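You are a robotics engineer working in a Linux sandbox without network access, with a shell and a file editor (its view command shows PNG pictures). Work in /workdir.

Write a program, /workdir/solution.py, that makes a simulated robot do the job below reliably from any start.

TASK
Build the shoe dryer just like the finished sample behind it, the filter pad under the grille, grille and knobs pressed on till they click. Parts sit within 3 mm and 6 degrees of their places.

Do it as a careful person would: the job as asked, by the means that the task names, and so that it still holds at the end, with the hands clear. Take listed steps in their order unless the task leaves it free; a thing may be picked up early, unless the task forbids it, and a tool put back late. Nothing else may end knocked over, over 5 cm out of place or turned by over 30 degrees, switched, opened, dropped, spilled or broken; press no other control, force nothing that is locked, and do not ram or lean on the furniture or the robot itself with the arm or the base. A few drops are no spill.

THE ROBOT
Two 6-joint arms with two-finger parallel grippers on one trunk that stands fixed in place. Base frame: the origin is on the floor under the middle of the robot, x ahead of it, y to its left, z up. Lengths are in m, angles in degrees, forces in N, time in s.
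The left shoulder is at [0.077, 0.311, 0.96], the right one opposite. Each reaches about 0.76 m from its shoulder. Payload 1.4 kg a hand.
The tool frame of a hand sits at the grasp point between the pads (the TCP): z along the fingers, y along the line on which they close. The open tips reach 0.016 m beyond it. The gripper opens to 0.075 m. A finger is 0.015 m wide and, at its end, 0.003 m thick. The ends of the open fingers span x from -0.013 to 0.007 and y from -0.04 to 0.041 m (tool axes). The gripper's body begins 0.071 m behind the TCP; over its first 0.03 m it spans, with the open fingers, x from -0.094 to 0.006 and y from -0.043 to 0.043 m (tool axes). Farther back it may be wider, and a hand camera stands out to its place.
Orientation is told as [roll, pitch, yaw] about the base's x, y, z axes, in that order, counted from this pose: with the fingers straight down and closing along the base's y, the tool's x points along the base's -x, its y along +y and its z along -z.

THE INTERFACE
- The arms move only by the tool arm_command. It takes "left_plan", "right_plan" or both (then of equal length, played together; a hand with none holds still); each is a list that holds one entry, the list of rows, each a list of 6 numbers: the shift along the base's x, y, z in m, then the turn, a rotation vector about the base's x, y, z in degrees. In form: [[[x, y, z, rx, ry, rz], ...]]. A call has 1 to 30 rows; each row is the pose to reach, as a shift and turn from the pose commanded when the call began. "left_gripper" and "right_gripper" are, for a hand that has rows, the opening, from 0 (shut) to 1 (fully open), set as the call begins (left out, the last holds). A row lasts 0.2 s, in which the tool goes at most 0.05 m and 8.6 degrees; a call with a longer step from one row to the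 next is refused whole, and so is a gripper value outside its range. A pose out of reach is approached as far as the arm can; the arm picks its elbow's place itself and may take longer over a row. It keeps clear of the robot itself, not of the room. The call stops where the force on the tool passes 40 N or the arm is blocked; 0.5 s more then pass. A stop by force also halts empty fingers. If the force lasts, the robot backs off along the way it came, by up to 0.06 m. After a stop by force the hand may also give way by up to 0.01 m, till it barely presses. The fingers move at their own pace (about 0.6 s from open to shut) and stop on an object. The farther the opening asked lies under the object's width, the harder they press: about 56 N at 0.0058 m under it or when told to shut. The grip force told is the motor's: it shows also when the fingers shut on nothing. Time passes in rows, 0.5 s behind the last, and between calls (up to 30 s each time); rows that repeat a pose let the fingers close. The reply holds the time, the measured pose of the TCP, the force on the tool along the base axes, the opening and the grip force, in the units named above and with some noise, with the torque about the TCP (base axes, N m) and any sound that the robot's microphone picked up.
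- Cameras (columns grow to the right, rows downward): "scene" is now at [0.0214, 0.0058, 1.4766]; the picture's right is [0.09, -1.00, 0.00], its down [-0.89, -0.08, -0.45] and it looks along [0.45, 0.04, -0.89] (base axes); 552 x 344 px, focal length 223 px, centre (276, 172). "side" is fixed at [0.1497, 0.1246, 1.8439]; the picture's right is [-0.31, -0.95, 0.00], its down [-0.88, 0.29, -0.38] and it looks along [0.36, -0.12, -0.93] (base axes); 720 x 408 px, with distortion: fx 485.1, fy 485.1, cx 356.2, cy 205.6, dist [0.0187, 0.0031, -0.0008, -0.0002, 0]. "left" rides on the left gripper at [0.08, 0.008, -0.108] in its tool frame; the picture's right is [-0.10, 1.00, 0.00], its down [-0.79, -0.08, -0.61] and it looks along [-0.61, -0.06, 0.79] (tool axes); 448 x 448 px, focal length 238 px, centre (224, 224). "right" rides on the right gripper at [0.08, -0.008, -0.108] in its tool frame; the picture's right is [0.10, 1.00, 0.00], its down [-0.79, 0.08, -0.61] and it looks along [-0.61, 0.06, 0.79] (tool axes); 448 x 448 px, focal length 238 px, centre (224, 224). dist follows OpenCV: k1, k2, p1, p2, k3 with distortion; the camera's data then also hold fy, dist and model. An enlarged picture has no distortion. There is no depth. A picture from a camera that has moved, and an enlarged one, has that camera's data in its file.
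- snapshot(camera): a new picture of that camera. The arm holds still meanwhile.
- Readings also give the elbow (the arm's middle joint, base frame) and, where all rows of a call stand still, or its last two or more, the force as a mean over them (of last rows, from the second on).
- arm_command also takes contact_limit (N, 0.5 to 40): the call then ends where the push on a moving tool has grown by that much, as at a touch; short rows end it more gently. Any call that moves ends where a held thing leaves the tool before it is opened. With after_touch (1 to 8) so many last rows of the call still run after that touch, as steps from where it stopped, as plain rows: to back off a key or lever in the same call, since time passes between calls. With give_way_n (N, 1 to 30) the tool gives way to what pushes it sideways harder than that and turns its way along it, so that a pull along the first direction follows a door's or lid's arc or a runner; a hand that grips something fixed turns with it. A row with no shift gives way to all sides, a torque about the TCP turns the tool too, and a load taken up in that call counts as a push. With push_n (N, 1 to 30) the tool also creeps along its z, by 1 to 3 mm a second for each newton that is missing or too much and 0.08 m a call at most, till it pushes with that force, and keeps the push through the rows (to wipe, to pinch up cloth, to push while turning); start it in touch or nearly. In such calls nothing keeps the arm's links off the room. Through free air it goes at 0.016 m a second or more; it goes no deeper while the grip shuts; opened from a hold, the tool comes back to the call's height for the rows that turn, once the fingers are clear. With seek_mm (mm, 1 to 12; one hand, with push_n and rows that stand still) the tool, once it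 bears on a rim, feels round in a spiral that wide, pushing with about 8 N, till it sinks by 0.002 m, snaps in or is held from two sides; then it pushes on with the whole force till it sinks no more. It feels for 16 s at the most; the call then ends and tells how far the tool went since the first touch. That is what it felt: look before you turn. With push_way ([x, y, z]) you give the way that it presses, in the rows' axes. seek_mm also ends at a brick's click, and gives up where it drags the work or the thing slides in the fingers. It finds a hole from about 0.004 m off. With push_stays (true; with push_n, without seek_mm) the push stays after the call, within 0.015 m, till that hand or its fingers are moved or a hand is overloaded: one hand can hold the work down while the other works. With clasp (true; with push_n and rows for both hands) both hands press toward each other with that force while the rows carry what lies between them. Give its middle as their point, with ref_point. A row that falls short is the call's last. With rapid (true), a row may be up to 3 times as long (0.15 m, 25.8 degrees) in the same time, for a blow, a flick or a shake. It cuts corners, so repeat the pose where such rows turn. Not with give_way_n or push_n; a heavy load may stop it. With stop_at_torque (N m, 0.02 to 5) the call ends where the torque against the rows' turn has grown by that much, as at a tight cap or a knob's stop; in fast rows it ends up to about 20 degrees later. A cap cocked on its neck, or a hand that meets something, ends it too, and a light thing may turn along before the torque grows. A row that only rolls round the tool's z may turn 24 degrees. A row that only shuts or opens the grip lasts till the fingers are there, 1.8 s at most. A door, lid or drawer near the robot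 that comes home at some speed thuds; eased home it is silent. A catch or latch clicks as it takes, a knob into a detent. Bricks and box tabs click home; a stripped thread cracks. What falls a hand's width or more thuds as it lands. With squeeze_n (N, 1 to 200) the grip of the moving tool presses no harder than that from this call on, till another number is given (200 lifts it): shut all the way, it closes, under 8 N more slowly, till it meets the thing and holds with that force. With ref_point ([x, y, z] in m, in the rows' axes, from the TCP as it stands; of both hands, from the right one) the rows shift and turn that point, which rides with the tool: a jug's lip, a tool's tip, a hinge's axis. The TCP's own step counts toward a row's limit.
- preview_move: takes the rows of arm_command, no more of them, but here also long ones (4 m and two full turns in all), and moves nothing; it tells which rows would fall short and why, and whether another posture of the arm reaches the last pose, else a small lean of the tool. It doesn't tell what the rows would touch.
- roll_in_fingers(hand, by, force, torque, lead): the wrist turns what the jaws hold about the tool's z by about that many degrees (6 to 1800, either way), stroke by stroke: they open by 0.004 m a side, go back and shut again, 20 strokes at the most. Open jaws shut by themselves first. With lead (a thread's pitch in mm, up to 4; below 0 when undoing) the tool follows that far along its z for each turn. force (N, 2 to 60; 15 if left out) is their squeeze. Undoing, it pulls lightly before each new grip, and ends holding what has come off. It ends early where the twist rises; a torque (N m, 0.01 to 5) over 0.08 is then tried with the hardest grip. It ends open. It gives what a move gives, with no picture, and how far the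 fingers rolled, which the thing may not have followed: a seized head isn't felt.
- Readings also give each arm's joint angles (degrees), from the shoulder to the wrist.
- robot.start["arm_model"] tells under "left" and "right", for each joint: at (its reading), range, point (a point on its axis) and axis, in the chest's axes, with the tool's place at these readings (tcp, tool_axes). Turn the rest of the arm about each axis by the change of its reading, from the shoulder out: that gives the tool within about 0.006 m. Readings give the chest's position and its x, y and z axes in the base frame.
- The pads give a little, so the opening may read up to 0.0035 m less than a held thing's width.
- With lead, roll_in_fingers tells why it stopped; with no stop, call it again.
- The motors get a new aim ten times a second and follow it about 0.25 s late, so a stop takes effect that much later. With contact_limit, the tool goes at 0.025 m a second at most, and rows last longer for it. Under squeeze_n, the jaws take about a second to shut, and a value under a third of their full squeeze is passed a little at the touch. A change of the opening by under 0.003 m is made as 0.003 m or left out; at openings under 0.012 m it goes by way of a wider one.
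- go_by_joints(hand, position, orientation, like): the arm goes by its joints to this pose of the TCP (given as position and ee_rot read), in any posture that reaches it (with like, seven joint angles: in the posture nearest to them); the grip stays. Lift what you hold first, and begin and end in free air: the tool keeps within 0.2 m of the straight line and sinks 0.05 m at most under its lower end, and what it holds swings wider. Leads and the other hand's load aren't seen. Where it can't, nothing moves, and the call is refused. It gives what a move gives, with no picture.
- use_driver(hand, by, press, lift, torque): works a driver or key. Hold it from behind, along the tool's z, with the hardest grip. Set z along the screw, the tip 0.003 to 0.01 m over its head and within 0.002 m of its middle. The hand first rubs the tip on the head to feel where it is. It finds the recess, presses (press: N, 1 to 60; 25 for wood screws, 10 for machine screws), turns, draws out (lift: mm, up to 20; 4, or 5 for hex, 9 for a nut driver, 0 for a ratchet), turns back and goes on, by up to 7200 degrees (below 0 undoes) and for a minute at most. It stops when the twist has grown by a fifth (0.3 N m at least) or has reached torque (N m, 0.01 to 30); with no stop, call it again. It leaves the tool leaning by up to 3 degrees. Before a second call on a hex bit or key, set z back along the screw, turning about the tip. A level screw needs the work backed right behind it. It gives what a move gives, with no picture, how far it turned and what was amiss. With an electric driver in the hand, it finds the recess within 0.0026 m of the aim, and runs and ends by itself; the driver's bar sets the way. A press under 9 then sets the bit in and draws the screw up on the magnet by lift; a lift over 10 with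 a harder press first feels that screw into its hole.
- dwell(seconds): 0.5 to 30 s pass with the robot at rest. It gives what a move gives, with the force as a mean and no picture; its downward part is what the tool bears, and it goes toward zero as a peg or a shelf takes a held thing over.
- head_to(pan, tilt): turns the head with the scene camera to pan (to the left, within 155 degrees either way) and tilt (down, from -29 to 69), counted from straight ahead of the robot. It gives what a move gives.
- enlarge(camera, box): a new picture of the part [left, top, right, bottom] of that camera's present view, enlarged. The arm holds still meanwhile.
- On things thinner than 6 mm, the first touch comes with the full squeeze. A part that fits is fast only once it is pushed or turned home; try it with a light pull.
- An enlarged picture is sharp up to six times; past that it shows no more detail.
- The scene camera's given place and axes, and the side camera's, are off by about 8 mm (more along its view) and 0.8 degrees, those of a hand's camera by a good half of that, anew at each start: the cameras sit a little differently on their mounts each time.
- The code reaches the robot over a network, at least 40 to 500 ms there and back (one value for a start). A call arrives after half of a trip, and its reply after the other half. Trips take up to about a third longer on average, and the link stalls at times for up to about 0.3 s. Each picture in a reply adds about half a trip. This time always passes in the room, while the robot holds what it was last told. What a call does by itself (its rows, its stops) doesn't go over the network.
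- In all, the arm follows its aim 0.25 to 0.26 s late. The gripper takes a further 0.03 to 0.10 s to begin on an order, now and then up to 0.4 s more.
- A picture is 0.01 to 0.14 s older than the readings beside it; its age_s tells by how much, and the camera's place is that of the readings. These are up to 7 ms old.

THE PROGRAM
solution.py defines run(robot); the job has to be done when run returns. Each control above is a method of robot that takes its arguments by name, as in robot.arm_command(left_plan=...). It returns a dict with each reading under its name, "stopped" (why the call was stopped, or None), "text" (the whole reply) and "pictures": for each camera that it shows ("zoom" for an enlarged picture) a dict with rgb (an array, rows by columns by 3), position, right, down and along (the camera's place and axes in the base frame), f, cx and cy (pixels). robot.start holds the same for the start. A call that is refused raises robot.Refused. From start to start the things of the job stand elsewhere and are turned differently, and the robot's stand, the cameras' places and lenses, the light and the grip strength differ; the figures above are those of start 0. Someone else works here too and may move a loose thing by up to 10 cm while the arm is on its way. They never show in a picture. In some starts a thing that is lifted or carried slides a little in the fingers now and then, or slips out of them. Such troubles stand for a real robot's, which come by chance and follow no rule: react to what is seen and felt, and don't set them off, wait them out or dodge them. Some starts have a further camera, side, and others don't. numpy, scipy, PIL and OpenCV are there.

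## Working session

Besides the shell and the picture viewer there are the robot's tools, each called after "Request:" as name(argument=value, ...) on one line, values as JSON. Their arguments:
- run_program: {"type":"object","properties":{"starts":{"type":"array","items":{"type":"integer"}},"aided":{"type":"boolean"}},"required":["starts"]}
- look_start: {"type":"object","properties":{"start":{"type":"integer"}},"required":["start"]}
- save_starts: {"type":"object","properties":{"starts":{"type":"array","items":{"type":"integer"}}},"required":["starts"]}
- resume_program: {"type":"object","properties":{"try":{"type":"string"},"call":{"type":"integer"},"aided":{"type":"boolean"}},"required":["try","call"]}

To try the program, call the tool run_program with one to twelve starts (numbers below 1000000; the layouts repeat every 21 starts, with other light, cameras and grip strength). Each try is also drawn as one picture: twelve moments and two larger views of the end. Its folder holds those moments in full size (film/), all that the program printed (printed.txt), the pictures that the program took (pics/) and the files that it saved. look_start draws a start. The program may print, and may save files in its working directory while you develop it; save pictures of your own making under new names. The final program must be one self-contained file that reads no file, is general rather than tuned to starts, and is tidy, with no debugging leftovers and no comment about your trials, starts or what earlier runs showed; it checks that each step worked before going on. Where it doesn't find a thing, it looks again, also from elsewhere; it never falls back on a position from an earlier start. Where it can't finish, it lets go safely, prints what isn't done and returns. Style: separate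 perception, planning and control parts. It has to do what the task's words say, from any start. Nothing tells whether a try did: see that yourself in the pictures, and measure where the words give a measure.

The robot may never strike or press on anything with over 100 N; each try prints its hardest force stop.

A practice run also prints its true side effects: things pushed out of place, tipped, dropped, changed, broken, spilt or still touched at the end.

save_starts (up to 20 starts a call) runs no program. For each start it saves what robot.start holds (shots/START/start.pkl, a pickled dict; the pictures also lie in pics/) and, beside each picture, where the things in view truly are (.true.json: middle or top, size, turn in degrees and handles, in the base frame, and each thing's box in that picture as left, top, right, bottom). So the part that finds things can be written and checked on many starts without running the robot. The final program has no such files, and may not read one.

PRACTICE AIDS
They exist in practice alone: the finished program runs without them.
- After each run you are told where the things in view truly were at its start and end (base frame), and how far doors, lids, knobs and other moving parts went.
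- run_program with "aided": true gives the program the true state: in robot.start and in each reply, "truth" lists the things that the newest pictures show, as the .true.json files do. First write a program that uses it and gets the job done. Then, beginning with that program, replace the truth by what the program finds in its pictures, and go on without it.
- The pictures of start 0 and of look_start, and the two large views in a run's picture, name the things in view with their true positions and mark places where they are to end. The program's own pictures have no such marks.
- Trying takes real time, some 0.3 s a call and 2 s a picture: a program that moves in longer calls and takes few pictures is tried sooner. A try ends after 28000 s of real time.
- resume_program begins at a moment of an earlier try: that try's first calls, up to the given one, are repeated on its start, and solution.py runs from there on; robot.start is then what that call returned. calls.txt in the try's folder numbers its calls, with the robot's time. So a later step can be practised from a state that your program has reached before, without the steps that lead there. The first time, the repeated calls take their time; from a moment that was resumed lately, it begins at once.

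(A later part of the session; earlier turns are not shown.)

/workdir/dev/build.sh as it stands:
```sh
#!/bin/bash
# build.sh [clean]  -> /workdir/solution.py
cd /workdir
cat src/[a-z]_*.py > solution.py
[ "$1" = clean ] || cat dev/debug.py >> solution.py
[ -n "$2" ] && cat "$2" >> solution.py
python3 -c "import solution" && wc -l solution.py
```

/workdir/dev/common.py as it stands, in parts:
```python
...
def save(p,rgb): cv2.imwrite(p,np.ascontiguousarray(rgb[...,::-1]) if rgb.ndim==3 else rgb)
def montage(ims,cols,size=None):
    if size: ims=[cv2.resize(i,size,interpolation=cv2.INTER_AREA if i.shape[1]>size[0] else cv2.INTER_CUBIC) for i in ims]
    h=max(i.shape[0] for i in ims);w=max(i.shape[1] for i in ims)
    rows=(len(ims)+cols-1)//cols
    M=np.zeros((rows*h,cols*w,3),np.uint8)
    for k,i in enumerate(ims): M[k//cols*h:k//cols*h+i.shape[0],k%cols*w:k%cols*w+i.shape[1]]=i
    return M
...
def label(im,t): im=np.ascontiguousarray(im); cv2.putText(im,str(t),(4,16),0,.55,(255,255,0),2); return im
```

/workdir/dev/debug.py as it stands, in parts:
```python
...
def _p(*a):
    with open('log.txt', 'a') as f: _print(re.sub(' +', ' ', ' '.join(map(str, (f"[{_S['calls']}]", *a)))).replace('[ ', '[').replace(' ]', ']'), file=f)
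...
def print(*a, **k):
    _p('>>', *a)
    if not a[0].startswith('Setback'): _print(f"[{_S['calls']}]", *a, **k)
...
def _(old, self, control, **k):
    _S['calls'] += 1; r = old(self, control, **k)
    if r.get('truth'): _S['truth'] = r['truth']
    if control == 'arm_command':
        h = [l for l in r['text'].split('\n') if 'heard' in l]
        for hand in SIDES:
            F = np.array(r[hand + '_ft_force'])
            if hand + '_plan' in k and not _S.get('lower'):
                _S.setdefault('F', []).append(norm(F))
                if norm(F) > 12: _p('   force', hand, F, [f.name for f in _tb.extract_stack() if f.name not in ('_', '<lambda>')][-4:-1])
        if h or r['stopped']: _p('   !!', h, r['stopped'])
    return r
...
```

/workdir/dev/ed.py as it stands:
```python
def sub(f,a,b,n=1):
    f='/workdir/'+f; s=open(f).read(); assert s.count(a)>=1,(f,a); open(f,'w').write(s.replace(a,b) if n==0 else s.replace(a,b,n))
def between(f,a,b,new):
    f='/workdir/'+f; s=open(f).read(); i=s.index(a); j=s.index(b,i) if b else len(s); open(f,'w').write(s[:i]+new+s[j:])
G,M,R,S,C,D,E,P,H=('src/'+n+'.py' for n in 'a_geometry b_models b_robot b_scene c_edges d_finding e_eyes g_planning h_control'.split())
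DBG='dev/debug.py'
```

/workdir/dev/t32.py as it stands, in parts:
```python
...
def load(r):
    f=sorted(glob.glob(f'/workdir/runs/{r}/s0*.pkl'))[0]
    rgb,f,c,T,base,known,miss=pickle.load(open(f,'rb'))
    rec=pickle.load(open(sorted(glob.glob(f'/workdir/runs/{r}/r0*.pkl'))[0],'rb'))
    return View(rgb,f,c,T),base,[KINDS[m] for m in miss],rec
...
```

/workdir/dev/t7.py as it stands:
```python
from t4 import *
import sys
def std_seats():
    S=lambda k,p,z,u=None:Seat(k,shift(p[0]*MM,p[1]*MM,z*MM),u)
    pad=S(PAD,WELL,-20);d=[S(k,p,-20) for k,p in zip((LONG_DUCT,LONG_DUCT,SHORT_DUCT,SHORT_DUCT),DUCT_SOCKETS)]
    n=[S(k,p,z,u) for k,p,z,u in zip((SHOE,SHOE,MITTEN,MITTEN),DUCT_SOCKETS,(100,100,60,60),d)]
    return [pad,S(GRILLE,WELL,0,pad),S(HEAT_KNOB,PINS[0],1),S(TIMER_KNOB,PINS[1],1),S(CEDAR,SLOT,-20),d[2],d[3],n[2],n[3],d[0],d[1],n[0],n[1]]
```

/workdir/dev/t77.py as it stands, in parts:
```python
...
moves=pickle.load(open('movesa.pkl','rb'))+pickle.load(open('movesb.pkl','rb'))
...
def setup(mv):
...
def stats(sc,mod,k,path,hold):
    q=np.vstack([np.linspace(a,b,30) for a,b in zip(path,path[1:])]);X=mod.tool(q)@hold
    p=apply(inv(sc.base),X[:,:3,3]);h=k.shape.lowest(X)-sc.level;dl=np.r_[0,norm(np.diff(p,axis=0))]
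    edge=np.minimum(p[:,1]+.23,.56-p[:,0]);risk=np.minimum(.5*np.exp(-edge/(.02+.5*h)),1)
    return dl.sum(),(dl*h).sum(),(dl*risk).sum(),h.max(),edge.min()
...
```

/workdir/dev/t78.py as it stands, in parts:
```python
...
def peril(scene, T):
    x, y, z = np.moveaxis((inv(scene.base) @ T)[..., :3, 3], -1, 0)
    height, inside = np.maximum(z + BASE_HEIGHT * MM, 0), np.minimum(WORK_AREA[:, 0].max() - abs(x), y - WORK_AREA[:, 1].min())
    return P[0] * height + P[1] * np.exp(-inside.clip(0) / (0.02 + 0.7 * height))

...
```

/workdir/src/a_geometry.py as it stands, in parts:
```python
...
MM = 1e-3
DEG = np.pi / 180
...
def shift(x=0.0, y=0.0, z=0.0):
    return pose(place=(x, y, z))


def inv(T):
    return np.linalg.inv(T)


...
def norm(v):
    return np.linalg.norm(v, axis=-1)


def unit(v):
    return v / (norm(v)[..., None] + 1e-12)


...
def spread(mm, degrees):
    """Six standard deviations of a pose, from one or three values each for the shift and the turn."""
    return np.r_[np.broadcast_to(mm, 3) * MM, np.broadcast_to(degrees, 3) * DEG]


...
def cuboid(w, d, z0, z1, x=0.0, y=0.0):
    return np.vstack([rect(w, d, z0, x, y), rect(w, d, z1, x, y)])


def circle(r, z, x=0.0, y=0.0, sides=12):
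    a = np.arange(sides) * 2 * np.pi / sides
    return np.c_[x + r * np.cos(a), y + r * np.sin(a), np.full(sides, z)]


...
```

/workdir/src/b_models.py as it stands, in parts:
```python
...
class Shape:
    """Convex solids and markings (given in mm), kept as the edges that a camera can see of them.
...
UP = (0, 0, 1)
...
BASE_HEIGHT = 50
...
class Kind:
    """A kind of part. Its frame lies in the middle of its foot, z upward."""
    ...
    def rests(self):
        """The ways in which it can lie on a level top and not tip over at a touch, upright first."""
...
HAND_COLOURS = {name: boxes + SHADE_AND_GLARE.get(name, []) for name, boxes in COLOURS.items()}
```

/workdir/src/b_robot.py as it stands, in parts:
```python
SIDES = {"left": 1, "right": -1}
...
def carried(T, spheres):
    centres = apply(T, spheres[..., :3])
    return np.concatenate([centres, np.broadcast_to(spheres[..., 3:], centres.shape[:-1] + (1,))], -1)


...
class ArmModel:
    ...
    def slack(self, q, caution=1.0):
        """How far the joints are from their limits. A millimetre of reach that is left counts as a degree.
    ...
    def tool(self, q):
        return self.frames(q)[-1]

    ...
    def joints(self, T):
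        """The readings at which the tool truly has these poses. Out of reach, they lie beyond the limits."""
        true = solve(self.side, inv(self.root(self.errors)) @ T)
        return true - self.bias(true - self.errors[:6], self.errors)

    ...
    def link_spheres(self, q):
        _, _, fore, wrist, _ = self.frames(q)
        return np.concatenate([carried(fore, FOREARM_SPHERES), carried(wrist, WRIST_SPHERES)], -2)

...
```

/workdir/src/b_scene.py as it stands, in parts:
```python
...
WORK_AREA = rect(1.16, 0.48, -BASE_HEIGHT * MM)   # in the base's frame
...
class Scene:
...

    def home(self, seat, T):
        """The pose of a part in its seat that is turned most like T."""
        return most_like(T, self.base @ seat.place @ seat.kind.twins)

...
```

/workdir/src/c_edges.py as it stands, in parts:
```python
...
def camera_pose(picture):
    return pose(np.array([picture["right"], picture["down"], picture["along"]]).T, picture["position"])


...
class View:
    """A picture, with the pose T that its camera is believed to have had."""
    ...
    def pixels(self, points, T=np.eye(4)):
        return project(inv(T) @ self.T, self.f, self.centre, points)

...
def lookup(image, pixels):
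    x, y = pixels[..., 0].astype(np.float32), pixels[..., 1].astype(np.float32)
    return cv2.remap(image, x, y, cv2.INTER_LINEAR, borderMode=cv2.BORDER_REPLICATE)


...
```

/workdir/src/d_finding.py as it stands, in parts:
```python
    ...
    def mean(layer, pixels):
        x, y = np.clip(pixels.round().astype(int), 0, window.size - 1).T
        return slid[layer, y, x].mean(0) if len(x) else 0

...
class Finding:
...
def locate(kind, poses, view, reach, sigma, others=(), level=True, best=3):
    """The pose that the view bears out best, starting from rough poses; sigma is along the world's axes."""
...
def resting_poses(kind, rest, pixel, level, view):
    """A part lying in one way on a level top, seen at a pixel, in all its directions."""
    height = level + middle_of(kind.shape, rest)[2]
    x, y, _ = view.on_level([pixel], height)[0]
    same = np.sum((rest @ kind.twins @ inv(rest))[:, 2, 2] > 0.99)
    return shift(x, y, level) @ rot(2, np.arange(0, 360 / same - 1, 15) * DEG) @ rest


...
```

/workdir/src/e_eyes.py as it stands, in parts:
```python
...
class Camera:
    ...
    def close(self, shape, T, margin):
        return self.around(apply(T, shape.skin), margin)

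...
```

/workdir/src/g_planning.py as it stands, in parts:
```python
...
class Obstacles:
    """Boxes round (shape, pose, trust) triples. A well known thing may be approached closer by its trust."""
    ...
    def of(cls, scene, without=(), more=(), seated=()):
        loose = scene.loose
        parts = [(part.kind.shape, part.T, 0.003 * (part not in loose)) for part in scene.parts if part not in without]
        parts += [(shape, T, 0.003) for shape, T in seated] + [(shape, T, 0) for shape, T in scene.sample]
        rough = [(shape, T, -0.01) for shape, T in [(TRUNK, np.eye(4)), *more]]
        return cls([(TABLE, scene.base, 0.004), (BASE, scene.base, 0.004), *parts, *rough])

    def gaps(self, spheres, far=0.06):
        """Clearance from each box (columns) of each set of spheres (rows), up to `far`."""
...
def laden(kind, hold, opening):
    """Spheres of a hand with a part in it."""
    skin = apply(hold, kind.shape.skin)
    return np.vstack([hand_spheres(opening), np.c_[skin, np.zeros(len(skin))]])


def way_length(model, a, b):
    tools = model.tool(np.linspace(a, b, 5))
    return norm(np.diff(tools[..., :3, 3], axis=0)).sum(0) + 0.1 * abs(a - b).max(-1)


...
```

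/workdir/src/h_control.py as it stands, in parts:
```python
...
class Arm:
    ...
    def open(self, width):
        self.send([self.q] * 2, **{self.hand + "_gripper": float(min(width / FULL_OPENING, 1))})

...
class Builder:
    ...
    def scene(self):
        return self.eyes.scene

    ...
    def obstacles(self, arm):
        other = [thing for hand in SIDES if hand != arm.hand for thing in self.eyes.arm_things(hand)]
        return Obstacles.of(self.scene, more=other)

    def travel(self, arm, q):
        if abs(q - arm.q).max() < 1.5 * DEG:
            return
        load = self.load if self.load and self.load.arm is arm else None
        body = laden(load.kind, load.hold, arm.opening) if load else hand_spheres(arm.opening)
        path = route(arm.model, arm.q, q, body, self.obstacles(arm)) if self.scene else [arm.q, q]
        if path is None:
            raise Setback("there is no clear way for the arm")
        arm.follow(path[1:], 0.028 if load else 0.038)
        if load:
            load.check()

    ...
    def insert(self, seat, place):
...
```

```bash
cd /workdir/dev && cat > e1.py <<'E'
from ed import *
between(P,'def way_length(',None,'''def high_vias(model, ends):
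    """Joint angles over both ends of a way, with the hand raised, drawn back or folded in."""
    raised = [shift(z=up) @ model.tool(ends) @ shift(z=-back)
              for up in (0, 0.04, 0.09, 0.16) for back in (0, 0.05, 0.11)]
    folded = [[q[0], lean * DEG, elbow * DEG, 50 * DEG, q[4] * keep, q[5] * keep]
              for q in ends for lean, elbow in ((0, 0), (25, -35)) for keep in (0, 1)]
    vias = np.vstack([model.joints(np.concatenate(raised[1:])), folded])
    return vias[model.slack(vias) > 0]


def low_vias(model, ends):
    """Joint angles for a lattice of places along a way, from the level of its lower end upward."""
    tools = model.tool(np.linspace(*ends, 7))
    tools[:, 2, 3] = tools[[0, -1], 2, 3].min()
    aside = unit(np.cross(UP, tools[-1, :3, 3] - tools[0, :3, 3]))
    steps = itertools.product(np.linspace(-0.12, 0.12, 7), (0.004, 0.03, 0.06, 0.09, 0.13, 0.17, 0.21))
    vias = model.joints(np.concatenate([shift(*out * aside) @ shift(z=up) @ tools for out, up in steps]))
    return vias[model.slack(vias) > 3 * DEG]


def legs(model, nodes, main, peril):
    """Tables of the lengths and costs of the legs among the first `main` nodes, and between all that lie close."""
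    tips = model.tool(nodes)[:, :3, 3]
    linked = (norm(tips[:, None] - tips) < 0.13) & (abs(nodes[:, None] - nodes).max(-1) < 70 * DEG)
    linked[:main, :main] = True
    a, b = np.nonzero(np.triu(linked, 1))
    tools = model.tool(np.linspace(nodes[a], nodes[b], 5))
    steps = norm(np.diff(tools[..., :3, 3], axis=0)) + 0.025 * abs(nodes[a] - nodes[b]).max(-1)
    weights = 1 + (peril(tools[1:]) + peril(tools[:-1])) / 2 if peril else 1
    lengths, costs = np.full((2, len(nodes), len(nodes)), np.inf)
    lengths[a, b] = lengths[b, a] = steps.sum(0)
    costs[a, b] = costs[b, a] = (steps * weights).sum(0) + 0.04
    return lengths, costs


def route(model, start, goal, body, obstacles, peril=None, margins=(0.03, 0.018, 0.009, 0.002)):
    """Joint angles to pass through from start to goal. `body` is spheres in the tool's frame.

    With a load, `peril` tells for poses of the tool how bad it would be to lose it there.
    """
    def clearance(q):
        spheres = np.concatenate([carried(model.tool(q), body), model.link_spheres(q)], -2)
        return obstacles.gaps(spheres).min(1)

    def is_clear(q, margin):
        away = norm(model.tool(q)[:, None, :3, 3] - model.tool(ends)[:, :3, 3])
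        return clearance(q) >= np.minimum(margin, (at_ends - 0.001 + 8 * margin * away).min(1))

    ends = np.array([start, goal])
    at_ends = clearance(ends)
    if at_ends[1] < -0.002:
        return None
    nodes = main = np.vstack([ends, high_vias(model, ends)])
    lattice = low_vias(model, ends) if peril else ()
    if len(lattice):
        nodes = np.vstack([main, lattice[is_clear(lattice, margins[0])]])
    lengths, costs = legs(model, nodes, len(main), peril)
    for margin in margins:
        left, checked = costs.copy(), set()
        while True:
            _, before = dijkstra(left, indices=0, return_predecessors=True)
            if before[1] < 0:
                break
            path = [1]
            while path[0] != 0:
                path.insert(0, before[path[0]])
            for a, b in set(zip(path, path[1:])) - checked:
                if not is_clear(np.linspace(nodes[a], nodes[b], int(lengths[a, b] / 0.008) + 2), margin).all():
                    left[a, b] = np.inf
                    break
                checked.add((a, b))
            else:
                return nodes[path]
    return None


''')
sub(S,'''    def home(self, seat, T):''','''    def peril(self, T):
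        """How bad it is for a part to fall from each pose: from high up it bounces far, perhaps off the table."""
        x, y, z = np.moveaxis((inv(self.base) @ T)[..., :3, 3], -1, 0)
        height, (half_width, half_depth, _) = np.maximum(z + BASE_HEIGHT * MM, 0), WORK_AREA.max(0)
        inside = np.minimum(half_width - abs(x), half_depth + y).clip(0)
        return 8 * height + 20 * np.exp(-inside / (0.02 + 0.7 * height))

    def home(self, seat, T):''')
sub(H,'''        path = route(arm.model, arm.q, q, body, self.obstacles(arm)) if self.scene else [arm.q, q]
''','''        peril = (lambda tools: self.scene.peril(tools @ load.hold)) if load else None
        path = route(arm.model, arm.q, q, body, self.obstacles(arm), peril) if self.scene else [arm.q, q]
''')
sub(DBG,'''        if h or r['stopped']: _p('   !!', h, r['stopped'])''','''        if h or r['stopped']: _p('   !!', h, r['stopped'], *[np.array(r[x + '_position']) * 1000 for x in SIDES if x + '_plan' in k and r['stopped']])''')
E
python3 e1.py; ./build.sh dbg; cat > t79.py <<'E'
from t77 import *
R={};worst=[];TT=[]
for mv in moves[int(sys.argv[1])::2]:
    sc,mod,k,q0,q1,hold,w=setup(mv);t=time.time()
    path=route(mod,q0,q1,laden(k,hold,w),Obstacles.of(sc),lambda T:sc.peril(T@hold))
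    TT.append(time.time()-t)
    st=stats(sc,mod,k,path,hold)+(len(path),);R.setdefault(k.name,[]).append(st);worst.append((st[2],mv[0],k.name,mv[-1],np.round(st,2).tolist()))
for k,v in list(R.items())+[('all',sum(R.values(),[]))]:
    v=np.array(v);print(f'{k:14s} n {len(v)} len {v[:,0].mean():.2f} h {v[:,1].sum()/v[:,0].sum():.3f} risk/len {v[:,2].sum()/v[:,0].sum():.3f} risk/move {v[:,2].mean():.4f} hmax {v[:,3].mean():.3f} nodes {v[:,5].mean():.1f}')
print('time',np.mean(TT),max(TT))
for w in sorted(worst,key=lambda w:-w[0])[:5]: print(w[1:])
E
export OMP_NUM_THREADS=1 C=3; python3 t79.py 0 > /tmp/a.txt & python3 t79.py 1; wait; cat /tmp/a.txt
```

```text
2772 solution.py
filter grille  n 14 len 0.20 h 0.071 risk/len 0.054 risk/move 0.0109 hmax 0.088 nodes 4.4
timer knob     n 14 len 0.33 h 0.062 risk/len 0.040 risk/move 0.0131 hmax 0.097 nodes 5.6
short duct     n 24 len 0.31 h 0.068 risk/len 0.018 risk/move 0.0055 hmax 0.091 nodes 4.6
mitten nozzle  n 29 len 0.35 h 0.084 risk/len 0.029 risk/move 0.0103 hmax 0.134 nodes 5.2
long duct      n 28 len 0.36 h 0.072 risk/len 0.026 risk/move 0.0092 hmax 0.103 nodes 5.1
shoe nozzle    n 31 len 0.40 h 0.108 risk/len 0.039 risk/move 0.0155 hmax 0.176 nodes 5.7
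heat knob      n 6 len 0.42 h 0.072 risk/len 0.022 risk/move 0.0092 hmax 0.103 nodes 5.8
cedar block    n 8 len 0.36 h 0.079 risk/len 0.018 risk/move 0.0065 hmax 0.108 nodes 5.5
filter pad     n 6 len 0.39 h 0.081 risk/len 0.034 risk/move 0.0131 hmax 0.106 nodes 5.8
all            n 160 len 0.35 h 0.082 risk/len 0.031 risk/move 0.0106 hmax 0.119 nodes 5.2
time 0.8913064524531364 5.834906816482544
(9, 'timer knob', True, [0.62, 0.04, 0.07, 0.09, -0.01, 9.0])
(14, 'mitten nozzle', False, [0.43, 0.03, 0.04, 0.09, 0.06, 6.0])
(7, 'filter grille', True, [0.49, 0.04, 0.04, 0.09, 0.03, 8.0])
(14, 'shoe nozzle', False, [0.79, 0.1, 0.03, 0.2, 0.09, 9.0])
(9, 'shoe nozzle', False, [0.74, 0.09, 0.03, 0.2, 0.08, 8.0])
filter pad     n 15 len 0.29 h 0.072 risk/len 0.028 risk/move 0.0079 hmax 0.089 nodes 5.3
heat knob      n 14 len 0.39 h 0.077 risk/len 0.028 risk/move 0.0111 hmax 0.101 nodes 5.9
cedar block    n 13 len 0.32 h 0.077 risk/len 0.019 risk/move 0.0062 hmax 0.112 nodes 5.5
short duct     n 24 len 0.36 h 0.068 risk/len 0.025 risk/move 0.0091 hmax 0.097 nodes 5.5
mitten nozzle  n 25 len 0.39 h 0.093 risk/len 0.034 risk/move 0.0133 hmax 0.144 nodes 5.6
long duct      n 26 len 0.36 h 0.066 risk/len 0.018 risk/move 0.0063 hmax 0.095 nodes 5.2
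shoe nozzle    n 30 len 0.36 h 0.097 risk/len 0.036 risk/move 0.0131 hmax 0.136 nodes 5.0
filter grille  n 7 len 0.23 h 0.076 risk/len 0.043 risk/move 0.0099 hmax 0.097 nodes 4.1
timer knob     n 6 len 0.33 h 0.069 risk/len 0.033 risk/move 0.0106 hmax 0.092 nodes 4.8
all            n 160 len 0.35 h 0.080 risk/len 0.028 risk/move 0.0100 hmax 0.112 nodes 5.3
time 0.9791870057582855 5.019611358642578
(3, 'shoe nozzle', False, [1.39, 0.25, 0.05, 0.33, 0.04, 3.0])
(1, 'mitten nozzle', True, [0.49, 0.07, 0.03, 0.2, 0.13, 6.0])
(7, 'filter grille', False, [0.55, 0.05, 0.03, 0.16, 0.07, 8.0])
(2, 'mitten nozzle', True, [0.53, 0.04, 0.03, 0.16, 0.04, 7.0])
(12, 'mitten nozzle', True, [0.46, 0.05, 0.03, 0.16, 0.05, 7.0])
```

```bash
cd /workdir/dev && cat > e1.py <<'E'
from ed import *
sub(S,'''        inside = np.minimum(half_width - abs(x), half_depth + y).clip(0)
        return 8 * height + 20 * np.exp(-inside / (0.02 + 0.7 * height))''','''        inside = np.minimum(half_width - abs(x), half_depth + y).clip(0) - 0.03
        return 8 * height + 20 * np.exp(-inside / (0.02 + 0.6 * height))''')
E
python3 e1.py; ./build.sh dbg; export OMP_NUM_THREADS=1 C=3; python3 t79.py 0 > /tmp/a.txt & python3 t79.py 1 | tail -7; wait; tail -7 /tmp/a.txt; sed -n 1,220p ../src/c_edges.py
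```

```text
2772 solution.py
all            n 160 len 0.35 h 0.083 risk/len 0.030 risk/move 0.0105 hmax 0.120 nodes 5.3
time 0.8163196235895157 5.3357155323028564
(9, 'timer knob', True, [0.59, 0.04, 0.07, 0.09, -0.01, 9.0])
(14, 'mitten nozzle', False, [0.43, 0.03, 0.04, 0.09, 0.06, 6.0])
(7, 'filter grille', True, [0.49, 0.04, 0.04, 0.09, 0.03, 8.0])
(14, 'shoe nozzle', False, [0.82, 0.1, 0.03, 0.2, 0.09, 10.0])
(9, 'shoe nozzle', False, [0.77, 0.1, 0.03, 0.2, 0.08, 9.0])
all            n 160 len 0.35 h 0.081 risk/len 0.028 risk/move 0.0099 hmax 0.112 nodes 5.4
time 0.8877788260579109 4.2786595821380615
(3, 'shoe nozzle', False, [1.39, 0.25, 0.05, 0.33, 0.04, 3.0])
(1, 'mitten nozzle', True, [0.49, 0.07, 0.03, 0.2, 0.13, 6.0])
(7, 'filter grille', False, [0.55, 0.05, 0.03, 0.16, 0.07, 8.0])
(2, 'mitten nozzle', True, [0.53, 0.04, 0.03, 0.16, 0.04, 7.0])
(12, 'mitten nozzle', True, [0.46, 0.05, 0.03, 0.16, 0.05, 7.0])
# ======================================================================================================
# Perception: fitting a shape's edges to a picture
# ======================================================================================================


def camera_pose(picture):
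    return pose(np.array([picture["right"], picture["down"], picture["along"]]).T, picture["position"])


def intrinsics(f, centre):
    return np.array([[f, 0, centre[0]], [0, f, centre[1]], [0, 0, 1]])


def project(camera, f, centre, points):
    p = apply(inv(camera), points)
    return p[..., :2] / np.maximum(p[..., 2:], 1e-3) * f + centre


class View:
    """A picture, with the pose T that its camera is believed to have had."""

    def __init__(self, rgb, f, centre, T, colours=COLOURS, shown=None):
        self.rgb, self.f, self.centre, self.T, self.colours = rgb, f, np.asarray(centre), T, colours
        self.shown = np.ones(rgb.shape[:2], np.uint8) if shown is None else shown
        self.size = np.array(rgb.shape[1::-1])
        self.image = cv2.GaussianBlur(rgb.astype(np.float32), (0, 0), 0.8)
        self.cache = {}

    def facing(self, point, radius, size):
        """The part of the view within the radius round a point, as a camera aimed at that point would see it."""
        way = point - self.T[:3, 3]
        T = moved(self.T, np.r_[0, 0, 0, turn_between(self.T[:3, 2], way)])
        f, centre = size / 2 * norm(way) / radius, np.full(2, (size - 1) / 2)
        source = intrinsics(self.f, self.centre) @ self.T[:3, :3].T @ T[:3, :3] @ inv(intrinsics(f, centre))
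        image = cv2.GaussianBlur(self.rgb, (0, 0), 0.4 * self.f / f) if self.f > 1.5 * f else self.rgb
        flags = cv2.INTER_LINEAR | cv2.WARP_INVERSE_MAP
        rgb = cv2.warpPerspective(image, source, (size, size), flags=flags, borderMode=cv2.BORDER_REPLICATE)
        shown = cv2.warpPerspective(self.shown, source, (size, size), flags=flags)
        return View(rgb, f, centre, T, self.colours, shown)

    def pixels(self, points, T=np.eye(4)):
        return project(inv(T) @ self.T, self.f, self.centre, points)

    def rays(self, pixels):
        flat = (np.asarray(pixels, float) - self.centre) / self.f
        return np.concatenate([flat, np.ones(flat.shape[:-1] + (1,))], -1) @ self.T[:3, :3].T

    def on_level(self, pixels, z):
        """Where the pixels' rays meet the level plane at height z."""
        rays = self.rays(pixels)
        return self.T[:3, 3] + rays * (z - self.T[2, 3]) / np.minimum(rays[..., 2:], -1e-3)

    def holds(self, pixels, border=4):
        return ((pixels > border) & (pixels < self.size - 1 - border)).all(-1)


def likeness(view, colour):
    """For each pixel, from 0 to 1, how well it matches a colour."""
    if colour not in view.cache:
        hue, saturation, value = cv2.split(cv2.cvtColor(view.image / 255, cv2.COLOR_RGB2HSV))
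        saturation *= value / (value + 0.02)
        match = 0
        for (h0, h1), (s0, s1), (v0, v1) in view.colours[colour]:
            beyond = [(abs((hue - (h0 + h1) / 2 + 180) % 360 - 180) - (h1 - h0) / 2) / 6 - (h1 - h0 == 360),
                      (s0 - saturation) / 0.14 - (s0 == 0), (saturation - s1) / 0.14 - (s1 == 1),
                      (v0 - value) / 0.1 - (v0 == 0), (value - v1) / 0.14 - (v1 == 1)]
            match = np.maximum(match, np.clip(0.5 - np.maximum.reduce(beyond), 0, 1))
        view.cache[colour] = match.astype(np.float32)
    return view.cache[colour]


def silhouette(view, things):
    """Mask of the pixels that (shape, pose) pairs cover."""
    mask = np.zeros(view.rgb.shape[:2], np.uint8)
    for shape, T in things:
        for solid in shape.solids:
            if apply(inv(view.T) @ T, solid)[:, 2].min() > 0.005:
                corners = np.clip(view.pixels(solid, T), -2e4, 2e4)
                cv2.fillConvexPoly(mask, cv2.convexHull((corners * 16).astype(np.int32)), 1, shift=4)
    return mask


def grown(mask, by):
    disc = cv2.getStructuringElement(cv2.MORPH_ELLIPSE, (2 * abs(by) + 1,) * 2)
    return (cv2.dilate if by > 0 else cv2.erode)(mask, disc)


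def lookup(image, pixels):
    x, y = pixels[..., 0].astype(np.float32), pixels[..., 1].astype(np.float32)
    return cv2.remap(image, x, y, cv2.INTER_LINEAR, borderMode=cv2.BORDER_REPLICATE)


def hidden(points, eye, shape):
    """Which points a shape hides from the eye, all in the shape's frame."""
    way, length = unit(eye - points), norm(eye - points)
    out = np.zeros(len(points), bool)
    along = ((shape.middle - points) * way).sum(1, keepdims=True)
    near = np.flatnonzero(norm(points + along * way - shape.middle) < shape.radius)
    for planes in shape.planes if len(near) else ():
        height = points[near] @ planes[:, :3].T + planes[:, 3] + 5e-5
        slope = way[near] @ planes[:, :3].T
        t = -height / np.where(abs(slope) < 1e-9, 1e-9, slope)
        enter, leave = np.where(slope <= -1e-9, t, -9).max(1), np.where(slope > -1e-9, t, 9).min(1)
        out[near] |= np.maximum(enter, 6e-4) < np.minimum(leave, length[near])
    if len(shape.pits):
        at_rim = points[:, :2] - way[:, :2] * points[:, 2:] / np.maximum(way[:, 2:], 1e-3)
        within = [(abs(p[:, None] - shape.pits[:, 2:]) < shape.pits[:, :2] / 2).all(2) for p in (at_rim, points[:, :2])]
        out &= ~((within[0] & within[1]).any(1) & (points[:, 2] < 0))
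    return out


@dataclass
class EdgePoints:
    points: np.ndarray    # in the shape's frame
    pixels: np.ndarray
    normals: np.ndarray   # in the picture: into a marking, out of an outline
    outline: np.ndarray
    marking: np.ndarray


def edge_points(shape, T, view, others=(), gap=5, most=500, vents=True):
    """Points along those edges of a shape that the view shows; `others` are (shape, pose) pairs in the way."""
    eye, roles = (inv(T) @ view.T)[:3, 3], shape.roles
    facing = np.einsum("ekj,ej->ek", shape.normals, unit(eye - shape.ends[:, 0]))
    outline = (facing.prod(1) < 0) & (roles != RIDGE)
    crease = (facing.min(1) > 0.25 * np.isin(roles, (RIDGE, VENT))) & (roles != SMOOTH) & (vents | (roles != VENT))
    edges = np.flatnonzero(outline | crease)
    ahead = (apply(inv(view.T) @ T, shape.ends[edges])[..., 2] > 0.01).all(1)
    ends = view.pixels(shape.ends[edges], T)
    length = np.minimum(norm(ends[:, 1] - ends[:, 0]), 3000) * ahead
    total = np.r_[0, np.cumsum(length)]
    at = np.arange(gap / 2, total[-1], gap)
    k = np.searchsorted(total, at) - 1
    edges, share = edges[k], ((at - total[k]) / length[k])[:, None]
    points = shape.ends[edges, 0] * (1 - share) + shape.ends[edges, 1] * share
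    keep = np.flatnonzero(view.holds(view.pixels(points, T)))
    keep = keep[::1 + len(keep) // most]
    keep = keep[~hidden(points[keep], eye, shape)]
    for other, where in others:
        X = inv(where) @ T
        keep = keep[~hidden(apply(X, points[keep]), apply(X, eye[None])[0], other)]
    edges, points = edges[keep], points[keep]
    pixels = view.pixels(points, T)
    tangent = unit(view.pixels(points + 1e-4 * unit(shape.ends[edges, 1] - shape.ends[edges, 0]), T) - pixels)
    normals = np.c_[tangent[:, 1], -tangent[:, 0]]
    outward = view.pixels(points + 1e-4 * shape.normals[edges].sum(1), T) - pixels
    normals[outline[edges] & ((outward * normals).sum(1) < 0)] *= -1
    return EdgePoints(points, pixels, normals, outline[edges], roles[edges] >= DARK)


def find_edges(view, seen, reach, colour=None):
    """For each edge point: how far along its normal the likeliest edge lies, and how clear it is (0 to 1)."""
    steps = np.arange(-np.ceil(2 * reach) - 3, np.ceil(2 * reach) + 4)
    line = seen.pixels[:, None] + steps[:, None] * seen.normals[:, None]
    aside = 1.5 * seen.normals[:, None, ::-1] * [-1, 1]
    profile = sum(lookup(view.image, line + k * aside) for k in (-1, 0, 1)) / 3
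    change = profile[:, 2:] - profile[:, :-2]
    slope = norm(change)
    slope[seen.marking[:, None] & (change.sum(2) > 0)] = 0
    peaks = np.zeros_like(slope)
    peaks[:, 1:-1] = slope[:, 1:-1] * ((slope[:, 1:-1] >= slope[:, 2:]) & (slope[:, 1:-1] > slope[:, :-2]))
    strength = np.maximum(peaks * 14 / np.sqrt(norm(profile[:, 1:-1]) + 60) - 5, 0)
    clear = np.minimum(strength / 25, 1)
    merit = np.sqrt(strength) * np.exp(-0.5 * (steps[1:-1] / reach) ** 2)
    if colour:
        inside = lookup(likeness(view, colour), line[:, 1:-1] - 2.5 * seen.normals[:, None])
        fitting = np.where(seen.marking[:, None], 1, 0.15 + 0.85 * inside)
        merit, clear = merit * fitting, clear * fitting
    i, k = np.arange(len(merit)), merit.argmax(1).clip(1, merit.shape[1] - 2)
    a, b, c = slope[i, k - 1], slope[i, k], slope[i, k + 1]
    return steps[k + 1] + np.clip(0.5 * (a - c) / np.minimum(a - 2 * b + c, -1e-6), -0.5, 0.5), clear[i, k]


def edge_jacobian(view, T, points, normals):
    """Pixels that each point moves along its normal for a twist of the shape in its own frame."""
    M = inv(view.T) @ T
    p = apply(M, points)
    pull = np.c_[normals, -(normals * p[:, :2] / p[:, 2:]).sum(1)] * view.f / p[:, 2:] @ M[:3, :3]
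    return np.c_[pull, np.cross(points, pull)]


@dataclass
class Fit:
    T: np.ndarray
    quality: float = 0.0   # share of the edge points that lie on an edge of the picture
    count: int = 0
    information: np.ndarray = field(default_factory=lambda: np.zeros((6, 6)))


def fit_shape(shape, guess, sigma, views, others=(), colour=None, start=None, reaches=(6, 4, 3, 2, 1.5)):
    """The pose near the guess (standard deviations sigma, in the shape's frame) that fits the views best."""
    T = guess if start is None else start
    prior = np.diag(1 / np.asarray(sigma) ** 2) if np.ndim(sigma) == 1 else inv(sigma)
    result = Fit(T)
    for reach in reaches:
        matches = []
        for view in views:
            # Each vent looks like the next, so they only count once the rest has come close.
            close = reach <= max(2, 1.2 * MM * view.f / norm(T[:3, 3] - view.T[:3, 3]))
            seen = edge_points(shape, T, view, others, vents=close)
            if len(seen.points) >= 5:
                offset, clear = find_edges(view, seen, reach, colour)
                matches.append((view, seen, seen.pixels + offset[:, None] * seen.normals, clear))
        if not matches:
            return Fit(T)
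        for softness in (0.8, 0.6, 0.45):
            information, pull, hits = np.zeros((6, 6)), -prior @ untwist(inv(guess) @ T), []
            for view, seen, targets, clear in matches:
                miss = ((targets - view.pixels(seen.points, T)) * seen.normals).sum(1)
                J = edge_jacobian(view, T, seen.points, seen.normals)
                weight = clear / (1 + (miss / (reach * softness)) ** 2) ** 2 / 4
                information += J.T @ (J * weight[:, None])
                pull += J.T @ (weight * miss)
                hits.append(np.minimum(3 * clear, 1) * (abs(miss) < 1.3))
            T = T @ twist(np.linalg.solve(prior + information, pull))
        hits = np.concatenate(hits)
        result = Fit(T, float(hits.mean()), len(hits), information)
    return result
```

```bash
cd /workdir/dev && cat > t80.py <<'E'
from t16 import *
import json
def view_of(run,n):
    f=glob.glob(f'/workdir/runs/{run}/pics/{n:03d}_*.png')[0]; p=json.load(open(f[:-3]+'json'))
    return View(load(f),p['f'],(p['cx']-.5,p['cy']-.5),camera_pose(p),HAND_COLOURS)
BOX=Kind('box',Shape(sharp=[cuboid(72,43.8,0,11.8)]),'grey',[],flips=True)
def find(v,rests,level=.74):
    best=Finding(BOX,None)
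    for r in rests:
        poses=resting_poses(BOX,r,v.size/2,level,v)
        f=locate(BOX,poses,v,.03,spread(20,4),best=4)
        if f.T is not None: f=locate(BOX,[f.T],v,.003,spread(20,4),best=1)
        if f.score>best.score: best=f
    return best
def rectified(v,T,z,k=6):
    x,y=np.meshgrid(np.arange(-40,40,1/k),np.arange(-26,26,1/k))
    return lookup(v.image,v.pixels(np.stack([x,y,x*0+z],-1)*MM,T))
if __name__=='__main__':
    ims=[]
    for n in (115,178,310,371,306,171):
        v=view_of('044_start119',n);f=find(v,BOX.rests[:1]);print(n,f.score,f.fit.quality)
        for z in (11.8,3,0):
            im=(255*(rectified(v,f.T,z)/255)**.55).astype(np.uint8)
            for x in range(-32,33,8): cv2.circle(im,(240+6*x,156),2,(255,0,0),-1)
            for y in range(-20,21,5): cv2.circle(im,(240,156+6*y),2,(0,255,0),-1)
            ims.append(label(im,f'{n} z={z}'))
    save('../v/a.png',montage(ims,3))
E
python3 t80.py
```

```text
Traceback (most recent call last):
  File "/workdir/dev/t80.py", line 21, in <module>
    v=view_of('044_start119',n);f=find(v,BOX.rests[:1]);print(n,f.score,f.fit.quality)
  File "/workdir/dev/t80.py", line 5, in view_of
    return View(load(f),p['f'],(p['cx']-.5,p['cy']-.5),camera_pose(p),HAND_COLOURS)
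  File "/workdir/src/c_edges.py", line 24, in __init__
    self.shown = np.ones(rgb.shape[:2], np.uint8) if shown is None else shown
                         ^^^^^^^^^
AttributeError: 'dict' object has no attribute 'shape'
```

View /workdir/v/a.png

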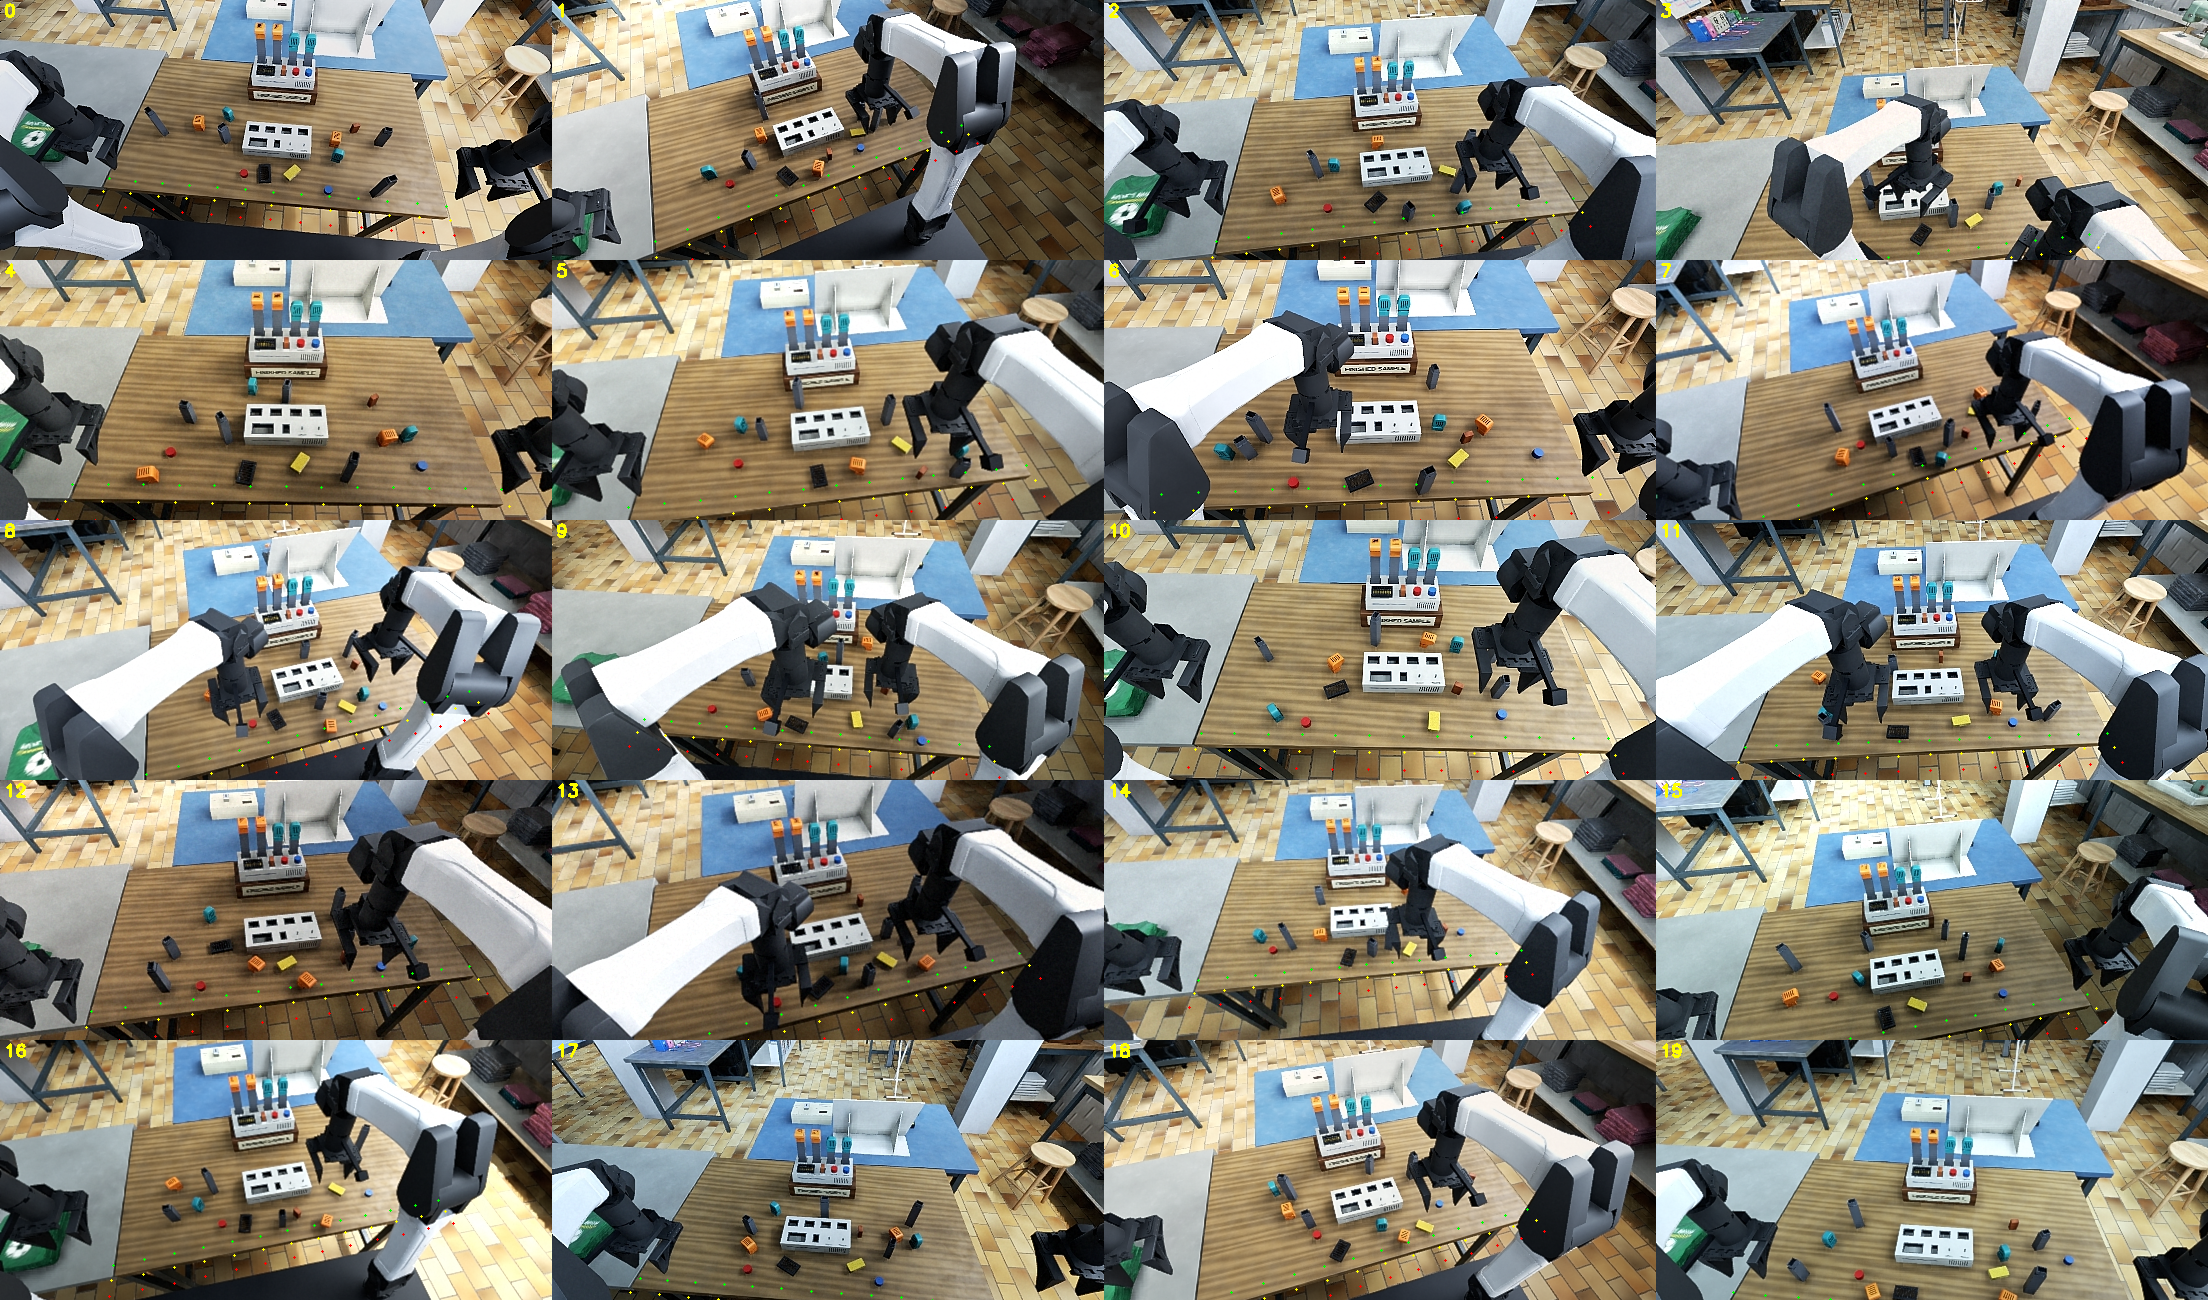

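```bash
cd /workdir/dev && sed -i "s/return View(load(f),/return View(cv2.imread(f)[...,::-1].copy(),/" t80.py && python3 t80.py
```

```text
115 0.6236226605171222 0.6369523406028748
178 0.8347050576131045 0.9068871140480042
310 0.8615946952960576 0.921658992767334
371 0.8567390992596696 0.9116906523704529
306 0.7071959843809312 0.7934378385543823
171 0.7405910318414811 0.8126257658004761
```

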